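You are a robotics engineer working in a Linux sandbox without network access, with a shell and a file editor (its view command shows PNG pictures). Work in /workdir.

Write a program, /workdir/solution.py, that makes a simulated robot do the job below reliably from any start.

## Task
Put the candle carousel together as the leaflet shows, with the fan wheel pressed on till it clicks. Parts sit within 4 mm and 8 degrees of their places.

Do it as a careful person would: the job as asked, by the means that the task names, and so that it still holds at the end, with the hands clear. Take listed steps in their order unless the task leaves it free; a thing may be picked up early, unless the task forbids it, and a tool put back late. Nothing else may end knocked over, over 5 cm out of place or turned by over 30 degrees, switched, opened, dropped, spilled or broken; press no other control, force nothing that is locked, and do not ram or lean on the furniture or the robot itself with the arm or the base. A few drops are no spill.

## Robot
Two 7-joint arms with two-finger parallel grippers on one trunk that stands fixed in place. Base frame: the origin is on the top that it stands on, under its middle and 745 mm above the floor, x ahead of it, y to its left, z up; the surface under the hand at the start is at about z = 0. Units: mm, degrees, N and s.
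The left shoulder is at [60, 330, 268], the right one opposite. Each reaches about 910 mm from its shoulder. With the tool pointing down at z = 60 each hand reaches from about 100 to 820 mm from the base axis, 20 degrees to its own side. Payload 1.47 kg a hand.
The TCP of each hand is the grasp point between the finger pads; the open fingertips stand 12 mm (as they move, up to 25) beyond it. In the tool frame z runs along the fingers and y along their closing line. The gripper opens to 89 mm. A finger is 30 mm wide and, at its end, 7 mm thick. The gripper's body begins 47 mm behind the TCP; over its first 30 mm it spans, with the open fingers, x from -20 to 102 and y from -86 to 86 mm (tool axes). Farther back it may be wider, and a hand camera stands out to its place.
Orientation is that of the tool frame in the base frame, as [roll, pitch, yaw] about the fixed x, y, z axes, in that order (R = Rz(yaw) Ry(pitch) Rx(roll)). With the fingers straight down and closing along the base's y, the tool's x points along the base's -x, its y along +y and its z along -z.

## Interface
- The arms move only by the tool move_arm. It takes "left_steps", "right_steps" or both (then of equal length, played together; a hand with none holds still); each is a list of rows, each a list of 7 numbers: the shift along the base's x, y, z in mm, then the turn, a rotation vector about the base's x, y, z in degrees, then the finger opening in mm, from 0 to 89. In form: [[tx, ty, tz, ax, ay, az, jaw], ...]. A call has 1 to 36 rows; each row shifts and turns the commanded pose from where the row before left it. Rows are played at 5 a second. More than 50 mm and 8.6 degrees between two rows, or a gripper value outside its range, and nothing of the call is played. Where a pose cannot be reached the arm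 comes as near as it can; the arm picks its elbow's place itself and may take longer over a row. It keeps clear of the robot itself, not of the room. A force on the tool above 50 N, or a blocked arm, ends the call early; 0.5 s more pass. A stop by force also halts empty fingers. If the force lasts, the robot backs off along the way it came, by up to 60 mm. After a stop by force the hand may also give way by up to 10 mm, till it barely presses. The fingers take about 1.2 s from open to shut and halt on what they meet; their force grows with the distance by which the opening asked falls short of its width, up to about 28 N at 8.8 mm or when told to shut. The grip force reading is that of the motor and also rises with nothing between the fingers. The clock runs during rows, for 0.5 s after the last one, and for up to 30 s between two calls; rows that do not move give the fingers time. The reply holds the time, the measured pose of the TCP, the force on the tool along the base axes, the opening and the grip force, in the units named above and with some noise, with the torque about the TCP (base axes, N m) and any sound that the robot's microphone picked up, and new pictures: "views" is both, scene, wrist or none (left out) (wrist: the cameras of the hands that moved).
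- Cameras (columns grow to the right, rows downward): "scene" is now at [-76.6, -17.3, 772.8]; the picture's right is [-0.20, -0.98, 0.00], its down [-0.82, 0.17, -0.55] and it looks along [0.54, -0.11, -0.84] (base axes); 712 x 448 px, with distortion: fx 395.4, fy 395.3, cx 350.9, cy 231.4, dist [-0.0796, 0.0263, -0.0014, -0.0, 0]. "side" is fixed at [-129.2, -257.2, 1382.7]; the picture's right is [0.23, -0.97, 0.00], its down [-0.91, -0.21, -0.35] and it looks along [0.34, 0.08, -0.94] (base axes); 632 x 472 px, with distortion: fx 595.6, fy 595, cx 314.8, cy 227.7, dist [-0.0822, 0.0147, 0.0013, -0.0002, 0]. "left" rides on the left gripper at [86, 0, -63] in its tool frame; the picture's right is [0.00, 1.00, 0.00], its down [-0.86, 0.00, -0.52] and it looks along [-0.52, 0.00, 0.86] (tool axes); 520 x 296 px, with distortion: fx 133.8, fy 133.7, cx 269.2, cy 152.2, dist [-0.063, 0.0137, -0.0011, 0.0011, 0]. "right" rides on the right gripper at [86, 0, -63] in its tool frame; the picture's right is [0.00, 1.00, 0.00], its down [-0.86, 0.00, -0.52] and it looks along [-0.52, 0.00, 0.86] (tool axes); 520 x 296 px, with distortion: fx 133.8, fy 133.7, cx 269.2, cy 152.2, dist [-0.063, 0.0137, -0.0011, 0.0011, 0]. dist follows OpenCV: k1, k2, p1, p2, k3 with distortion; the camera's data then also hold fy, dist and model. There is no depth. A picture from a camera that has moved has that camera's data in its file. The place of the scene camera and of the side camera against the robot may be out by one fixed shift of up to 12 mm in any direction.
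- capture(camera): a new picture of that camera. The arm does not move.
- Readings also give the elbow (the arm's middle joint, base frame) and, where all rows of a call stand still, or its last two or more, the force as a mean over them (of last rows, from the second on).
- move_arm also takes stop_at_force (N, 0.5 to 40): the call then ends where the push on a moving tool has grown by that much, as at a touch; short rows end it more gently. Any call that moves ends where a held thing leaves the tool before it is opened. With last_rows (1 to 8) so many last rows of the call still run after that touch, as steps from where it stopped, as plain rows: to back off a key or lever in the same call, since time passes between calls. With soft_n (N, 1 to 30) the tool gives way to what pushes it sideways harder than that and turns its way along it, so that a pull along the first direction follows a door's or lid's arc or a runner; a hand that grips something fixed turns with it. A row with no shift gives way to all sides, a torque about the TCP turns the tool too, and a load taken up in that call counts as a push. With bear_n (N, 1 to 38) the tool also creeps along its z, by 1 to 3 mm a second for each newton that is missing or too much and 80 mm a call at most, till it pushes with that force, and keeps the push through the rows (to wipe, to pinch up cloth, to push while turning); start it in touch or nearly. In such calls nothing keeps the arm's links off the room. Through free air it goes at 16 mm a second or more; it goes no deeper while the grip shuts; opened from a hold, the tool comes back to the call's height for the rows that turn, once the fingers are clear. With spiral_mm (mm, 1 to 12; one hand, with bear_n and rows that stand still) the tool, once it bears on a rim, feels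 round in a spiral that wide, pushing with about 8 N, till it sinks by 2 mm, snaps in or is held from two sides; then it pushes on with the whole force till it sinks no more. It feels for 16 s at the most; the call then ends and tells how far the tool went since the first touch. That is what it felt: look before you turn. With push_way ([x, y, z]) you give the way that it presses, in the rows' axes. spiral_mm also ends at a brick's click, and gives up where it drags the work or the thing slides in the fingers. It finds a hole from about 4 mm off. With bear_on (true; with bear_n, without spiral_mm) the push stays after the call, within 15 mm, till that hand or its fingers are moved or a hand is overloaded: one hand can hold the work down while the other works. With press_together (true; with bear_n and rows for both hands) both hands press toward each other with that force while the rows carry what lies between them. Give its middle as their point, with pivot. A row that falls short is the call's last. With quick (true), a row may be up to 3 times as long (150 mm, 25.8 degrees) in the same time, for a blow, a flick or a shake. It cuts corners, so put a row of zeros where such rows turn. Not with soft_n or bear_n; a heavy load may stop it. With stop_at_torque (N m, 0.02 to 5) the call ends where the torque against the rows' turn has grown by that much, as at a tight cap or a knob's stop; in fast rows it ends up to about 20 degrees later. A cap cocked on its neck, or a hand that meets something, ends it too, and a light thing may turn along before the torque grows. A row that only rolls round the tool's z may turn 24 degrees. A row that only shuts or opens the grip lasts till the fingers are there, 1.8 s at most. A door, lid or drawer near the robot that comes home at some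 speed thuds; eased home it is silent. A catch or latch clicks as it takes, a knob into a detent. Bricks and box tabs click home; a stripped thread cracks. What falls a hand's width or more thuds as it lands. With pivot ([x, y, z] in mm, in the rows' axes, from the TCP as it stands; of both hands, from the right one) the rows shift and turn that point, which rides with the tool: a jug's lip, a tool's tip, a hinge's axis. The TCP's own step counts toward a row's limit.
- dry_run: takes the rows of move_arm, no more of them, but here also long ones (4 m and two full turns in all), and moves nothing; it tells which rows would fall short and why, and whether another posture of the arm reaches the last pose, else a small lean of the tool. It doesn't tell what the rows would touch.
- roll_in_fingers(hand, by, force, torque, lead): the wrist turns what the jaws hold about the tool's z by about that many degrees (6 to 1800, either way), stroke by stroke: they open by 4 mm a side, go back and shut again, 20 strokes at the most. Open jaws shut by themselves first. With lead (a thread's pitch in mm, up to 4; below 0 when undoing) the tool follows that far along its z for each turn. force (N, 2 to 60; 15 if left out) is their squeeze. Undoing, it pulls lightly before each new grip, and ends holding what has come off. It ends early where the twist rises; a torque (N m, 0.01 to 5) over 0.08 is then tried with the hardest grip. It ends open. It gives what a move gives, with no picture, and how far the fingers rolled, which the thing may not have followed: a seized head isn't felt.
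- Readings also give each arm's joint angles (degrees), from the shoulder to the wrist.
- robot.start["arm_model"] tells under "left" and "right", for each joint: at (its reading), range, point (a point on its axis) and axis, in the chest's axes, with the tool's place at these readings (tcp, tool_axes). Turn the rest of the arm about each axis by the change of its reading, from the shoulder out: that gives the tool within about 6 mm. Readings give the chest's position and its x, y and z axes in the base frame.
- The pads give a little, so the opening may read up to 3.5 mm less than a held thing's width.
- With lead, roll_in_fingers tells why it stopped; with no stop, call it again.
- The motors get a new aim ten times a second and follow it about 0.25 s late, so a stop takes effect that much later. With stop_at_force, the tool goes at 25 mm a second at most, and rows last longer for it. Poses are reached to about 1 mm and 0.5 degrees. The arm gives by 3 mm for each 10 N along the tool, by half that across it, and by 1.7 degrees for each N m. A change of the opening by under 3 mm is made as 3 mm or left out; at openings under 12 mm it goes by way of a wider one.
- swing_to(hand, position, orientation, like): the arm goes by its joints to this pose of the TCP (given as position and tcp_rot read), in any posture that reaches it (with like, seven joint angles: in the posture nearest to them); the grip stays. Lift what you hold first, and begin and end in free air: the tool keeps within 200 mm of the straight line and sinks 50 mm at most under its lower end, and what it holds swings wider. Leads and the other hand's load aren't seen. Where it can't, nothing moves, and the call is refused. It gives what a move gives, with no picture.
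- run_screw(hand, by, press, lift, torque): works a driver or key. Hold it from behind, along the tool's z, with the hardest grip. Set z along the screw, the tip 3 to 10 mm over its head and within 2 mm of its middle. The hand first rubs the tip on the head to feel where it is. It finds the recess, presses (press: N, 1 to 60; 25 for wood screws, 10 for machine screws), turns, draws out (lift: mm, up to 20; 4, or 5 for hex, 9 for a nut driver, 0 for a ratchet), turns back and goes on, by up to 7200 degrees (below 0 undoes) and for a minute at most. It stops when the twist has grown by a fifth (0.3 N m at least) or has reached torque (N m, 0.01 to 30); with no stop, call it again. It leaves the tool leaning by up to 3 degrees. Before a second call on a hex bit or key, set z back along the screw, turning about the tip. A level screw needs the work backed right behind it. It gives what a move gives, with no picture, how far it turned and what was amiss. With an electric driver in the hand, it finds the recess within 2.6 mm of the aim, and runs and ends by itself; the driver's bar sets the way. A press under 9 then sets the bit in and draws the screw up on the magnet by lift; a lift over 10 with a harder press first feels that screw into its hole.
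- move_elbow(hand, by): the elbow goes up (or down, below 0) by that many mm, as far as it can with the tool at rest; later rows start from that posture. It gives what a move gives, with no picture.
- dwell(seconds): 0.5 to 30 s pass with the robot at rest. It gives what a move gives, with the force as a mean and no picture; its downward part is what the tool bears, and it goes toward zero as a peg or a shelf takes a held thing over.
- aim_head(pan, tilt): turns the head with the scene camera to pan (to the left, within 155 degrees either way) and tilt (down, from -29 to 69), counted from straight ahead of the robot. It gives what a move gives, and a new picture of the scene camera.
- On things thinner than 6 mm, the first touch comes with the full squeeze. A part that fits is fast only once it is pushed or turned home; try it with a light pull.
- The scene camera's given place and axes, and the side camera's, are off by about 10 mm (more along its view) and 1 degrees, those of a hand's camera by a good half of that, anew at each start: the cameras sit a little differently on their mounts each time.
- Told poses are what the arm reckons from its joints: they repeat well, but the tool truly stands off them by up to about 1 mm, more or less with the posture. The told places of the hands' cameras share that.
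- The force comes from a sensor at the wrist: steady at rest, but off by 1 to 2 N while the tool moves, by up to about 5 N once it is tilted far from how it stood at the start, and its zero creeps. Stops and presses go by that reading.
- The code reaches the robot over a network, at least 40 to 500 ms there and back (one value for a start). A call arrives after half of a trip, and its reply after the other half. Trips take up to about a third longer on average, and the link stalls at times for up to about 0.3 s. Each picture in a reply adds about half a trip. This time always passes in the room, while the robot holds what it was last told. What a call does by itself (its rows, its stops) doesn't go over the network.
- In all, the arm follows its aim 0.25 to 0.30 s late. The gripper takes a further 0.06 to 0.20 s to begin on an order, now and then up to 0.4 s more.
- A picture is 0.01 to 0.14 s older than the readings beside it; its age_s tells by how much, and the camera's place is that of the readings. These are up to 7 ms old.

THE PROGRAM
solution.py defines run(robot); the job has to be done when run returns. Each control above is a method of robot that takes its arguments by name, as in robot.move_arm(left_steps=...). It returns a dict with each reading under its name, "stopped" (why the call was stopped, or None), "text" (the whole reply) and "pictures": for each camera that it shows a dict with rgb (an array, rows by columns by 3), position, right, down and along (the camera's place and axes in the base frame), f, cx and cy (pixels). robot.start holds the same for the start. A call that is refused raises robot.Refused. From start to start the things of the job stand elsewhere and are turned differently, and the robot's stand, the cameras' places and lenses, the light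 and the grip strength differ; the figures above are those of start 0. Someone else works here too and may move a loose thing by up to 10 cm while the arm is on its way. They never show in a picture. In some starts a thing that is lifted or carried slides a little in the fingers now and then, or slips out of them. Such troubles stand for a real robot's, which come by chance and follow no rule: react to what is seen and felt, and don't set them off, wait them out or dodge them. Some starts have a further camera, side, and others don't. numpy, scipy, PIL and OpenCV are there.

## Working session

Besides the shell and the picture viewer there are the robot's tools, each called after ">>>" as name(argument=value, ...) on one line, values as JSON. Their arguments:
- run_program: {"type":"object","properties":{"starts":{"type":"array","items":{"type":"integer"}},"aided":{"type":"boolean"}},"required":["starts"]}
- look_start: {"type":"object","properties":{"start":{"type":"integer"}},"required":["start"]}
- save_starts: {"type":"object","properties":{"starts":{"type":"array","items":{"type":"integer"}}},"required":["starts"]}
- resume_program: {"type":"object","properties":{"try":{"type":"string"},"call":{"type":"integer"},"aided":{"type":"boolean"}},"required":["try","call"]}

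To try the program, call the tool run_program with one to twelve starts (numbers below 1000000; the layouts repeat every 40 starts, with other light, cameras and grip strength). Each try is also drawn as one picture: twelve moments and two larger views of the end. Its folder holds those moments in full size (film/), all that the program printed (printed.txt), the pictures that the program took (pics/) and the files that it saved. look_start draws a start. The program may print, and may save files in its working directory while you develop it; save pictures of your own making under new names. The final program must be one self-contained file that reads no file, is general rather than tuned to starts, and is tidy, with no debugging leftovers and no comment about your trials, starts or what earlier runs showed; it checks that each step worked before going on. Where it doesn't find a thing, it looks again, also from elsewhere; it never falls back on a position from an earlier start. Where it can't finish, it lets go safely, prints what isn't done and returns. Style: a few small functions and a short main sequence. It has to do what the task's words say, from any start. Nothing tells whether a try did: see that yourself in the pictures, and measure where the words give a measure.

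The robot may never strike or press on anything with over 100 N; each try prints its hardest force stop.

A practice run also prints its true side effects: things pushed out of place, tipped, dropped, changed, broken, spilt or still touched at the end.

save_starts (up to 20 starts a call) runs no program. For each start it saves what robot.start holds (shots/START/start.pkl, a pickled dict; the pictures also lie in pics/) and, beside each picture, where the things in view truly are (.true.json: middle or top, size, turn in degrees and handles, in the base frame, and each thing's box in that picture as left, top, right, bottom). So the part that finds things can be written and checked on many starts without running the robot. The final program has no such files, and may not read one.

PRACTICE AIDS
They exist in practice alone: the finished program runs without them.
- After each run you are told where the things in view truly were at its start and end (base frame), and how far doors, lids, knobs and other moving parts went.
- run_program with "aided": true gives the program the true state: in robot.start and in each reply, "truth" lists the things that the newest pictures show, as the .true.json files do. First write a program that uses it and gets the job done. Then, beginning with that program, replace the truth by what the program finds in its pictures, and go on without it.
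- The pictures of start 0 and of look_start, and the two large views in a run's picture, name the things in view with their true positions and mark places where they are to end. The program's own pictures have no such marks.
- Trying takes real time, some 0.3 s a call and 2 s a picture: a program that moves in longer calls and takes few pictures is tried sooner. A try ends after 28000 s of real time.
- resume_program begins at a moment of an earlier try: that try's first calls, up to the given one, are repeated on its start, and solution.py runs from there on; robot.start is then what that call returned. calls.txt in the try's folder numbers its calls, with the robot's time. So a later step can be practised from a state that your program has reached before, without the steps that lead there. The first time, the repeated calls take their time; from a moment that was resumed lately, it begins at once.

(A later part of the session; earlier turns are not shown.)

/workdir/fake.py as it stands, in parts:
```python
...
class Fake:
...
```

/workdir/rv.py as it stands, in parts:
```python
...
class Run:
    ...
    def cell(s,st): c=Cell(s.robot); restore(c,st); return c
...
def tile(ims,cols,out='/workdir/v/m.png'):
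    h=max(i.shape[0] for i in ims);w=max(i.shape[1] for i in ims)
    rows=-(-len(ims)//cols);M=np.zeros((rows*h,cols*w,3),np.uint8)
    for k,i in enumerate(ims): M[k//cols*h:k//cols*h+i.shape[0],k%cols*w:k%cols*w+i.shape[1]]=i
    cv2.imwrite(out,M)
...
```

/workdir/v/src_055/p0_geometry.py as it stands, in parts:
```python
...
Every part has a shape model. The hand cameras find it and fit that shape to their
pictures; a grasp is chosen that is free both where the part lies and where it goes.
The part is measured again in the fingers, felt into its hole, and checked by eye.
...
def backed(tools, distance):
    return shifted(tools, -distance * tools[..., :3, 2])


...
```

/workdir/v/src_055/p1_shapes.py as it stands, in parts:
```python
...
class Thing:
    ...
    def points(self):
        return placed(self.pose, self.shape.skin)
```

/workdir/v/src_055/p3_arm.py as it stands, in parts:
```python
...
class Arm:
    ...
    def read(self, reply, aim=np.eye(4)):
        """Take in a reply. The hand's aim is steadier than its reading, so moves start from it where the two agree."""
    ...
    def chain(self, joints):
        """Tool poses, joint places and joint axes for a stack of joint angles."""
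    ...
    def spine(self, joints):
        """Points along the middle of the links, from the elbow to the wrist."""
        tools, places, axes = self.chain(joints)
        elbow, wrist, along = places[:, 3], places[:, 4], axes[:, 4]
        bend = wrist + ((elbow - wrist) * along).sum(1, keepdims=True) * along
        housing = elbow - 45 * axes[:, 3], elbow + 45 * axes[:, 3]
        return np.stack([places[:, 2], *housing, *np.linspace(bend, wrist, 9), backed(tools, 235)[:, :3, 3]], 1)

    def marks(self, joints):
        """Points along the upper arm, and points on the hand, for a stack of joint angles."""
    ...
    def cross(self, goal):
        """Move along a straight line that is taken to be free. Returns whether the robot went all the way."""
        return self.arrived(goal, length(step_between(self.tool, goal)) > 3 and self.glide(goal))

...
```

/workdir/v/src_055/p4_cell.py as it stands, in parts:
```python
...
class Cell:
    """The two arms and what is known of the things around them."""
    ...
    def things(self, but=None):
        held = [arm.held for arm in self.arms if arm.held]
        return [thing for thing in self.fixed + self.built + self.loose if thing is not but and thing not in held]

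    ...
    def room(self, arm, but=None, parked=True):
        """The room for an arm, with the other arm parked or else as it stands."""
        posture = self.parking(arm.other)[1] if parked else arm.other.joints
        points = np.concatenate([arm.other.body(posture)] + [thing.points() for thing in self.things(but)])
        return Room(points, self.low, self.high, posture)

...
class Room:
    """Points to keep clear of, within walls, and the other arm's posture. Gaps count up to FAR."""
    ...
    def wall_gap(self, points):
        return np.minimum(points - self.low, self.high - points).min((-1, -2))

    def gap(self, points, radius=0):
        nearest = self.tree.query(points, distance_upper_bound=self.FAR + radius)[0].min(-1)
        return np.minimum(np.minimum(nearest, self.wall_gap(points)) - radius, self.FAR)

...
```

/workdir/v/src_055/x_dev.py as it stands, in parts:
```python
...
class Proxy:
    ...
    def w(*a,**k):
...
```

View /workdir/runs/055_start275/film.png

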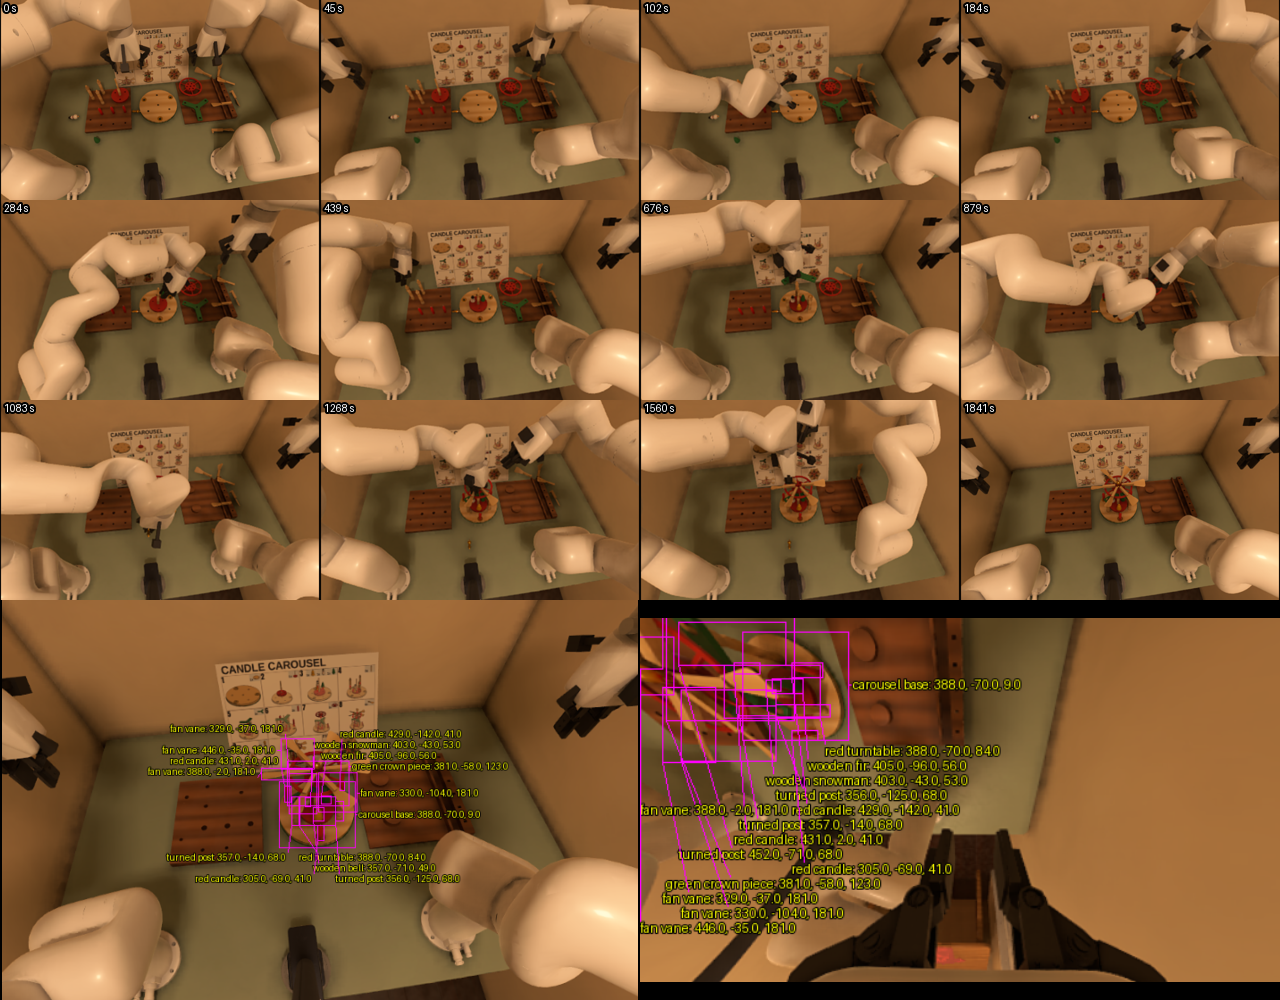

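```bash
cd /workdir && ls runs/055_start275/film/ runs/055_start275 | head -30; python -c "
import cv2
a=cv2.imread('runs/055_start275/film/07_879s.png');b=cv2.imread('runs/055_start275/film/08_1083s.png');print(a.shape)
import numpy as np
cv2.imwrite('v/m.png',np.hstack([a,b]))"; cat fake.py | head -40; ls start0/pics; cat start0/pics/000_side.json
```

```text
runs/055_start275:
calls.txt
data.pkl
film
film.png
pics
printed.txt
solution.py
trace.txt

runs/055_start275/film/:
00_0s.png
01_45s.png
02_102s.png
03_184s.png
04_284s.png
05_439s.png
06_676s.png
07_879s.png
08_1083s.png
09_1268s.png
10_1560s.png
11_1841s.png
(400, 640, 3)
# offline planning helpers
import pickle,time,sys,os
exec(''.join(open('/workdir/src/'+f).read() for f in sorted(os.listdir('/workdir/src')) if f[0]=='p'))
np.set_printoptions(suppress=True,precision=1,linewidth=170)
def ypr(T): return np.r_[T[:3,3],Rotation.from_matrix(T[:3,:3]).as_euler('xyz',degrees=True)]
def tilt(T): return np.degrees(np.arccos(np.clip(T[2,2],-1,1)))
class Fake:
    class Refused(Exception): pass
    def __init__(s,n): s.start=pickle.load(open(f'/workdir/shots/{n}/start.pkl','rb'))
def fake_cell(n):
    things,table=pickle.load(open(f'/workdir/v/th{n}.pkl','rb')); c=Cell(Fake(n)); things=[Thing(t.kind,t.pose,t.sure) for t in things]
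    c.table=table; c.set_walls(*table.max(0)[:2],table[:,1].min())
    c.fixed=[t for t in things if t.kind in('robot','rack','tray','leaflet','stand')]; c.built=[t for t in things if t.kind=='base']; c.loose=[t for t in things if t.kind in KIT]
    return c
def gdesc(g):
    z=g.tool[:3,2]; tip=placed(g.tool,np.array([[0,0,tip_reach(g.width)]]))[0]
    return 'c%.1f w%.0f tip%s z%s x%s'%(g.cost,g.width,tip.round().astype(int),z.round(1),g.tool[:3,0].round(1))
class Kin(Fake):
    """teleporting robot"""
    def __init__(s,n):
        super().__init__(n); s.st=dict(s.start); s.arms={k:Arm(s,k) for k in('left','right')}; s.calls=0; s.arms['left'].wall=2000; s.arms['right'].wall=-2000
    def put(s,side,q,w=None):
        a=s.arms[side]; T=a.chain(q[None])[0][0]; s.calls+=1
        s.st.update({side+'_position':T[:3,3],side+'_tcp_rot':Rotation.from_matrix(T[:3,:3]).as_euler('xyz',degrees=True),side+'_joint angles':q,'stopped':None})
        if w is not None: s.st[side+'_gripper_width']=w
        a.read(s.st); return dict(s.st)
    def move_arm(s,**k):
        side='left' if 'left_steps' in k else 'right'; a=s.arms[side]; T=a.tool; q=a.joints
        for r in k[side+'_steps']: T=nudged(T,np.array(r[:6])); q=a.follow(T[None],q[None],4)[0][0]
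        return s.put(side,q,r[6])
    def swing_to(s,hand,position,orientation,like): return s.put(hand,np.array(like))
000_left.json
000_left.png
000_right.json
000_right.png
000_scene.json
000_scene.png
000_side.json
000_side.png
{"position": [-129.2, -257.2, 1382.7], "right": [0.2272, -0.9738, 0.0], "down": [-0.9126, -0.213, -0.3489], "along": [0.3398, 0.0793, -0.9372], "f": 595.6, "cx": 314.8, "cy": 227.7, "fy": 595.0, "dist": [-0.0822, 0.0147, 0.0013, -0.0002, 0], "model": "radial", "age_s": 0.116}
```

View /workdir/v/m.png

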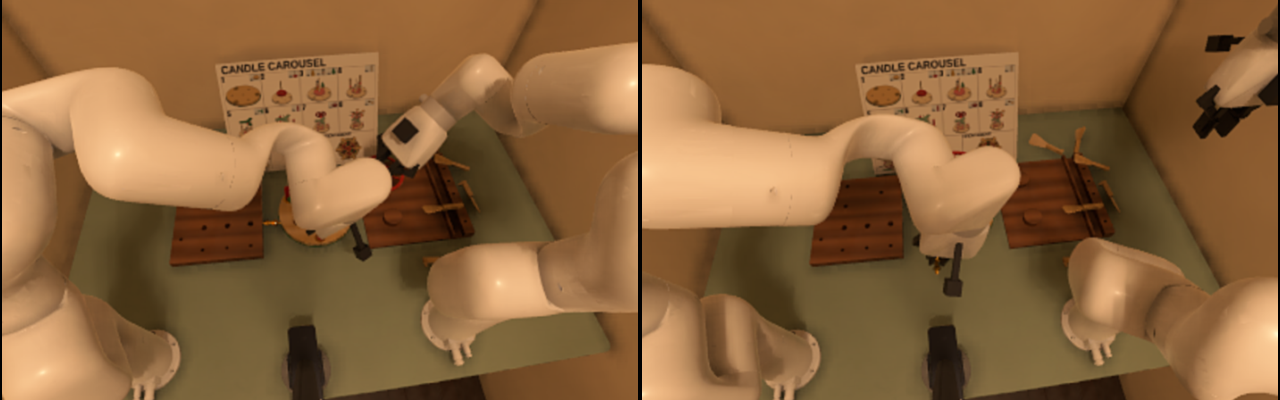

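```bash
cd /workdir && export OMP_NUM_THREADS=1 && cat > a71.py <<'E'
from rv import *
ims=[]
for n in range(40):
    f=Fake(n)
    if 'side' not in f.start['pictures']: continue
    d=f.start['pictures']['side']; c=Cell(f)
    R=np.array([d['right'],d['down'],d['along']],float); K=np.array([[d['f'],0,d['cx']],[0,d.get('fy',d['f']),d['cy']],[0,0,1]])
    def proj(P): return cv2.projectPoints(((P-d['position'])@R.T).astype(float),np.zeros(3),np.zeros(3),K,np.array(d.get('dist',[0]*5),float))[0][:,0]
    for a in c.arms:
        tools,places,axes=a.chain(a.joints[None]); w=places[0,4]; ax=axes[0]
        u=proj(w[None])[0]; sc=4; x0,y0=(u-60).astype(int)
        if x0<0 or y0<0 or x0>500 or y0>340: continue
        im=cv2.resize(np.asarray(d['rgb'],np.uint8)[y0:y0+120,x0:x0+120,::-1],None,fx=sc,fy=sc,interpolation=cv2.INTER_CUBIC)
        for i in range(-60,201,20):
            for j in range(-60,121,20):
                q=((proj((w+i*ax[4]+j*ax[5])[None])[0]-(x0,y0)+.5)*sc).astype(int)
                cv2.circle(im,tuple(q.tolist()),2,(0,0,255) if i==0 or j==0 else (255,0,0),-1)
        cv2.putText(im,'%d %s'%(n,a.side),(3,14),0,.5,(0,255,255)); ims.append(im)
print(len(ims)); tile(ims[:6],3)
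E
python a71.py
```

```text
47
```

View /workdir/v/m.png

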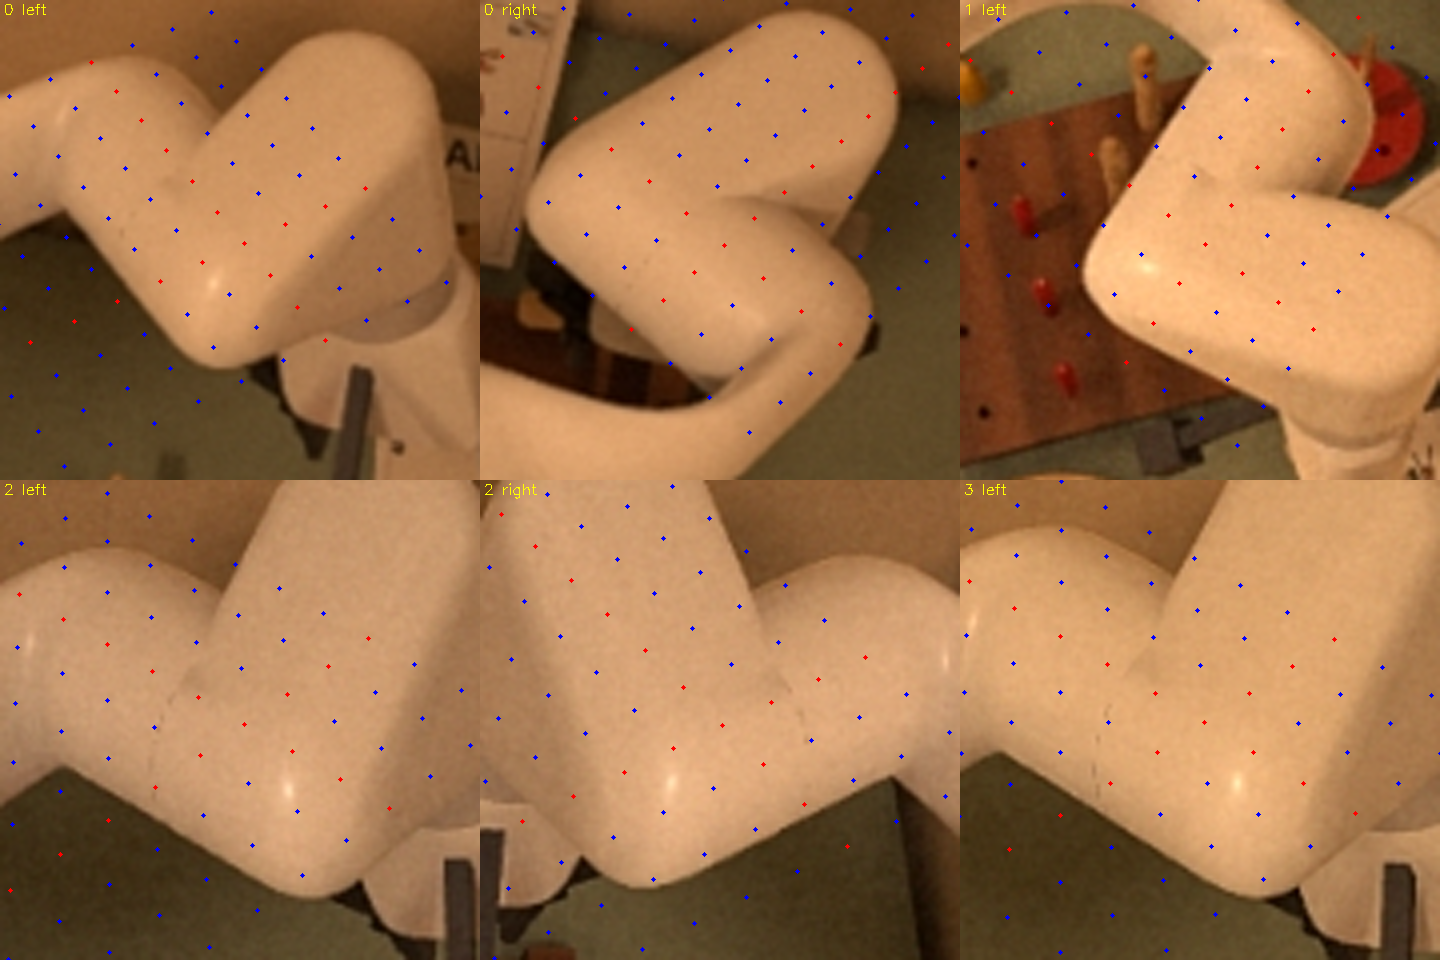

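```bash
cd /workdir && export OMP_NUM_THREADS=1 && python - <<'E'
import re
p='src/p3_arm.py'; s=open(p).read()
s=s.replace("""        housing = elbow - 45 * axes[:, 3], elbow + 45 * axes[:, 3]
        return np.stack([places[:, 2], *housing, *np.linspace(bend, wrist, 9), backed(tools, 235)[:, :3, 3]], 1)
""","""        housing = elbow - 45 * axes[:, 3], elbow + 45 * axes[:, 3]
        neck = [wrist + back * along + out * axes[:, 5] for back, out in ((0, 50), (55, 48), (110, 25))]
        return np.stack([places[:, 2], *housing, *np.linspace(bend, wrist, 9), *neck, backed(tools, 235)[:, :3, 3]], 1)
""")
s=s.replace('''"""Points along the middle of the links, from the elbow to the wrist."""''','''"""Points along the middle of the links, from the elbow to the wrist, where the forearm bends out to one side."""''')
open(p,'w').write(s)
E
cat > a72.py <<'E'
from rv import *
import glob
tot=0
for name in sorted(os.path.basename(x) for x in glob.glob('runs/055_*')+glob.glob('runs/053_*')):
    r=Run(name); out=[]
    sts=[(x[2],x[4]) for x in r.states]+[(x[2],x[6]) for x in r.pics.values()]; sts.sort(key=lambda x:x[0])
    last=None
    for c in r.calls:
        st=[s for n,s in sts if n<=c[1]]
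        if not st or c[1]<sts[0][0]+80: continue
        if st[-1] is not last: last=st[-1]; cell=r.cell(last); room=Room(np.concatenate([t.points() for t in cell.things()]),cell.low,cell.high)
        k=c[3]; side=k.get('hand') or ('left' if 'left_steps' in k else 'right'); i=int(side=='right'); a=cell.arms[i]
        sp=a.spine(np.array([c[4][i][0]],float))[0]; g=room.gap(sp[:,None],60)
        osp=a.other.spine(np.array([c[4][1-i][0]],float))[0]; og=cdist(sp,osp)-120
        old=np.r_[0:12,15]; new=np.r_[12:15]; tot+=1
        if g[new].min()<min(8,g[old].min()-1): out.append('%d%s:%.0f'%(c[1],side[0],g[new].min()))
        if og.min()<min(8,og[old][:,old].min()-1): out.append('%d%s:other%.0f'%(c[1],side[0],og.min()))
    print(name,len(out),' '.join(out[:25]),flush=True)
print(tot)
E
time python a72.py
```

```text
053_start257 8 134r:2 136r:3 142r:3 583r:-9 584r:-9 646r:-2 647r:-8 694l:-1
053_start259 11 230r:other4 231l:other4 232r:other4 233l:other5 326r:1 508r:-1 510r:0 517r:0 789r:-9 791r:-8 800r:-8
053_start263 12 133r:-4 134r:-10 136r:-9 142r:-9 143r:-4 332r:-15 334r:-15 341r:-15 472r:2 474r:-0 481r:-0 725r:-14
053_start264 11 612r:-7 614r:-7 621r:-7 647r:-7 720r:-7 859r:-6 861r:-6 1149r:-28 1150r:6 1152r:6 1153r:-28
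053_start265 13 332r:-12 333r:-5 335r:-5 341r:-4 644r:-4 645r:-4 708r:-10 710r:-10 719r:-10 729r:-4 730r:-3 731r:-3 732r:-4
053_start266 5 462r:-2 463r:-13 465r:-13 472r:-13 473r:-4
053_start267 7 514r:8 701r:-1 703r:-1 712r:-0 716r:-10 717r:-10 796r:8
053_start574 13 126r:2 127r:2 144r:7 147r:-7 148r:-13 173r:7 174r:7 175r:7 730r:-3 731r:-3 805r:-6 807r:-7 817r:-7
055_start264 14 714r:-7 716r:-6 726r:-6 732r:-6 796r:-9 859r:5 860r:7 861r:6 862r:6 863r:4 864r:3 865r:3 866r:2 867r:2
055_start268 10 178r:other4 211l:other8 212l:other8 213r:other8 343r:-0 345r:-1 352r:-2 411r:-6 413r:-6 420r:-6
055_start269 3 179r:-11 181r:-11 188r:-12
055_start270 4 442r:other-4 533r:3 535r:2 542r:3
055_start271 0 
055_start272 14 221r:other2 222l:other2 223r:other2 224l:other4 227l:other4 228l:other4 229r:other4 659r:3 669r:4 671r:4 681r:4 687r:4 836r:-3 837r:-3
055_start273 12 723r:-2 724r:-1 796l:-1 798r:-5 799r:-6 800r:-6 801l:-1 805l:-1 806l:3 853r:-8 855r:-8 861r:-8
055_start274 9 584r:2 585r:2 619r:2 621r:1 630r:2 673r:-16 674r:-2 676r:-2 685r:-2
055_start275 16 285r:5 287r:6 293r:6 351r:-18 352r:-21 354r:-22 361r:-22 362r:-16 636l:-1 637l:-1 639l:-18 640l:-20 641l:-11 814r:3 816r:3 826r:3
055_start276 6 288r:-12 290r:-12 296r:-12 595r:-2 597r:-2 606r:-2
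055_start277 20 335r:-6 337r:-6 344r:-6 414r:-6 415r:-4 417r:-4 424r:-4 425r:-4 491r:4 493r:4 499r:4 509r:4 611r:-6 612r:-5 613r:-2 614r:7 615r:7 747r:5 749r:5 758r:5
055_start278 8 332r:-1 334r:-1 340r:-1 847r:6 848r:6 849r:6 889r:3 890r:3
16060
real	0m40.149s
user	0m39.513s
sys	0m0.372s
```

```bash
cd /workdir && export OMP_NUM_THREADS=1 && cat > a73.py <<'E'
from rv import *
import glob
rows=[]
for name in sorted(os.path.basename(x) for x in glob.glob('runs/055_*')+glob.glob('runs/053_*')+glob.glob('runs/046_*')):
    try: r=Run(name)
    except Exception: continue
    sts=[(x[2],x[4]) for x in r.states]+[(x[2],x[6]) for x in r.pics.values()]; sts.sort(key=lambda x:x[0])
    last=None; seen=set()
    for c in r.calls:
        st=[s for n,s in sts if n<=c[1]]
        if not st or c[1]<sts[0][0]+80: continue
        if st[-1] is not last: last=st[-1]; cell=r.cell(last); room=Room(np.concatenate([t.points() for t in cell.things()]),cell.low,cell.high)
        k=c[3]; side=k.get('hand') or ('left' if 'left_steps' in k else 'right'); i=int(side=='right'); a=cell.arms[i]
        q=np.array([c[4][i][0]],float); sp=a.spine(q)[0]; g=room.gap(sp[:,None],60)
        if g[12:15].min()<-7:
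            tools,places,axes=a.chain(q); w=places[0,4]; ax=axes[0]; F=np.array([ax[4],ax[5],np.cross(ax[4],ax[5])])
            d=[(cdist(sp[12:15],t.points()).min(),t) for t in cell.things()]; d,t=min(d,key=lambda x:x[0]); wg=room.wall_gap(sp[12:15])
            if wg<d: txt='wall %.0f'%wg
            else: P=t.points(); txt='%s %.0f %s'%(t.kind,d,((P[cdist(sp[12:15],P).min(0).argmin()]-w)@F.T).round())
            if txt[:9] not in seen: print(name[9:],c[1],side,txt,c[6]); seen.add(txt[:9])
E
time python a73.py
```

```text
251 796 right robot 52 [-21.  98.  -2.] []
251 797 right robot 53 [-16. 100.  -6.] []
252 766 right robot 53 [  6. 100.  17.] []
252 770 right robot 37 [ 2. 86. 11.] []
252 771 right robot 38 [ 2. 87. 11.] []
252 804 right wall 30 []
253 655 right wall 49 []
255 634 right wall 40 []
255 826 right wall 48 []
257 1065 right robot 52 [-26.  94.   5.] []
257 1066 right robot 51 [-20.  96.  10.] []
257 1067 right robot 48 [-20.  94.   7.] []
258 424 right wall 52 []
261 607 right leaflet 44 [139.  57.   9.] []
257 583 right wall 51 []
257 647 right wall 52 []
259 789 right robot 51 [160.  14.  -8.] []
259 791 right robot 52 [160.  14.  -9.] []
263 134 right wall 50 []
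263 136 right wall 51 []
263 332 right wall 45 []
263 725 right wall 46 []
264 612 right robot 53 [-10.  95.  26.] []
264 1149 right robot 32 [-0. 77. 17.] []
265 332 right wall 48 []
265 708 right wall 50 []
266 463 right wall 47 []
267 716 right wall 50 []
574 147 right robot 53 [ 9. 98. 20.] []
574 148 right robot 47 [ 5. 94. 15.] []
264 796 right wall 51 []
269 179 right wall 49 []
269 188 right wall 48 []
273 853 right wall 52 []
274 673 right wall 44 []
275 351 right wall 42 []
275 352 right wall 39 []
275 354 right wall 38 []
275 362 right wall 44 []
275 639 left wheel 42 [-25.  84.   3.] []
275 640 left wheel 40 [-22.  83.  -0.] ['the left forearm leant on something, up to 15 N']
275 641 left wheel 49 [-27.  89.  14.] ['the left forearm leant on something, up to 14 N']
276 288 right wall 48 []
real	1m1.964s
user	1m1.157s
sys	0m0.569s
```

```bash
cd /workdir && export OMP_NUM_THREADS=1 && python - <<'E'
p='src/p3_arm.py'; s=open(p).read()
s=s.replace("((0, 50), (55, 48), (110, 25))","((0, 38), (55, 35), (110, 15))")
open(p,'w').write(s)
E
python a73.py; ./build.sh
```

```text
251 667 right wall 53 []
252 770 right robot 49 [ 2. 86. 11.] []
252 771 right robot 50 [ 2. 87. 11.] []
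252 804 right wall 33 []
253 655 right wall 46 []
255 634 right wall 45 []
255 826 right wall 46 []
256 475 right wall 50 []
258 424 right wall 51 []
261 607 right leaflet 52 [139.  57.   9.] []
261 717 right wall 52 []
257 583 right wall 52 []
257 647 right wall 47 []
259 789 right robot 50 [159.   9.  -2.] []
263 133 right wall 52 []
263 134 right wall 48 []
263 136 right wall 49 []
263 332 right wall 42 []
264 1149 right robot 41 [ 5. 68. 27.] []
265 332 right wall 45 []
265 333 right wall 52 []
265 335 right wall 53 []
265 708 right wall 49 []
266 463 right wall 44 []
266 465 right wall 43 []
266 473 right wall 51 []
574 805 right wall 52 []
574 807 right wall 51 []
264 714 right wall 51 []
264 716 right wall 52 []
269 179 right wall 46 []
269 188 right wall 45 []
273 853 right wall 52 []
274 673 right wall 41 []
274 676 right wall 53 []
275 351 right wall 40 []
275 352 right wall 35 []
275 362 right wall 42 []
275 639 left wheel 52 [-29.  81.   6.] []
275 640 left wheel 49 [-30.  77.   2.] ['the left forearm leant on something, up to 15 N']
276 288 right wall 45 []
277 335 right wall 51 []
1977 solution.py
```

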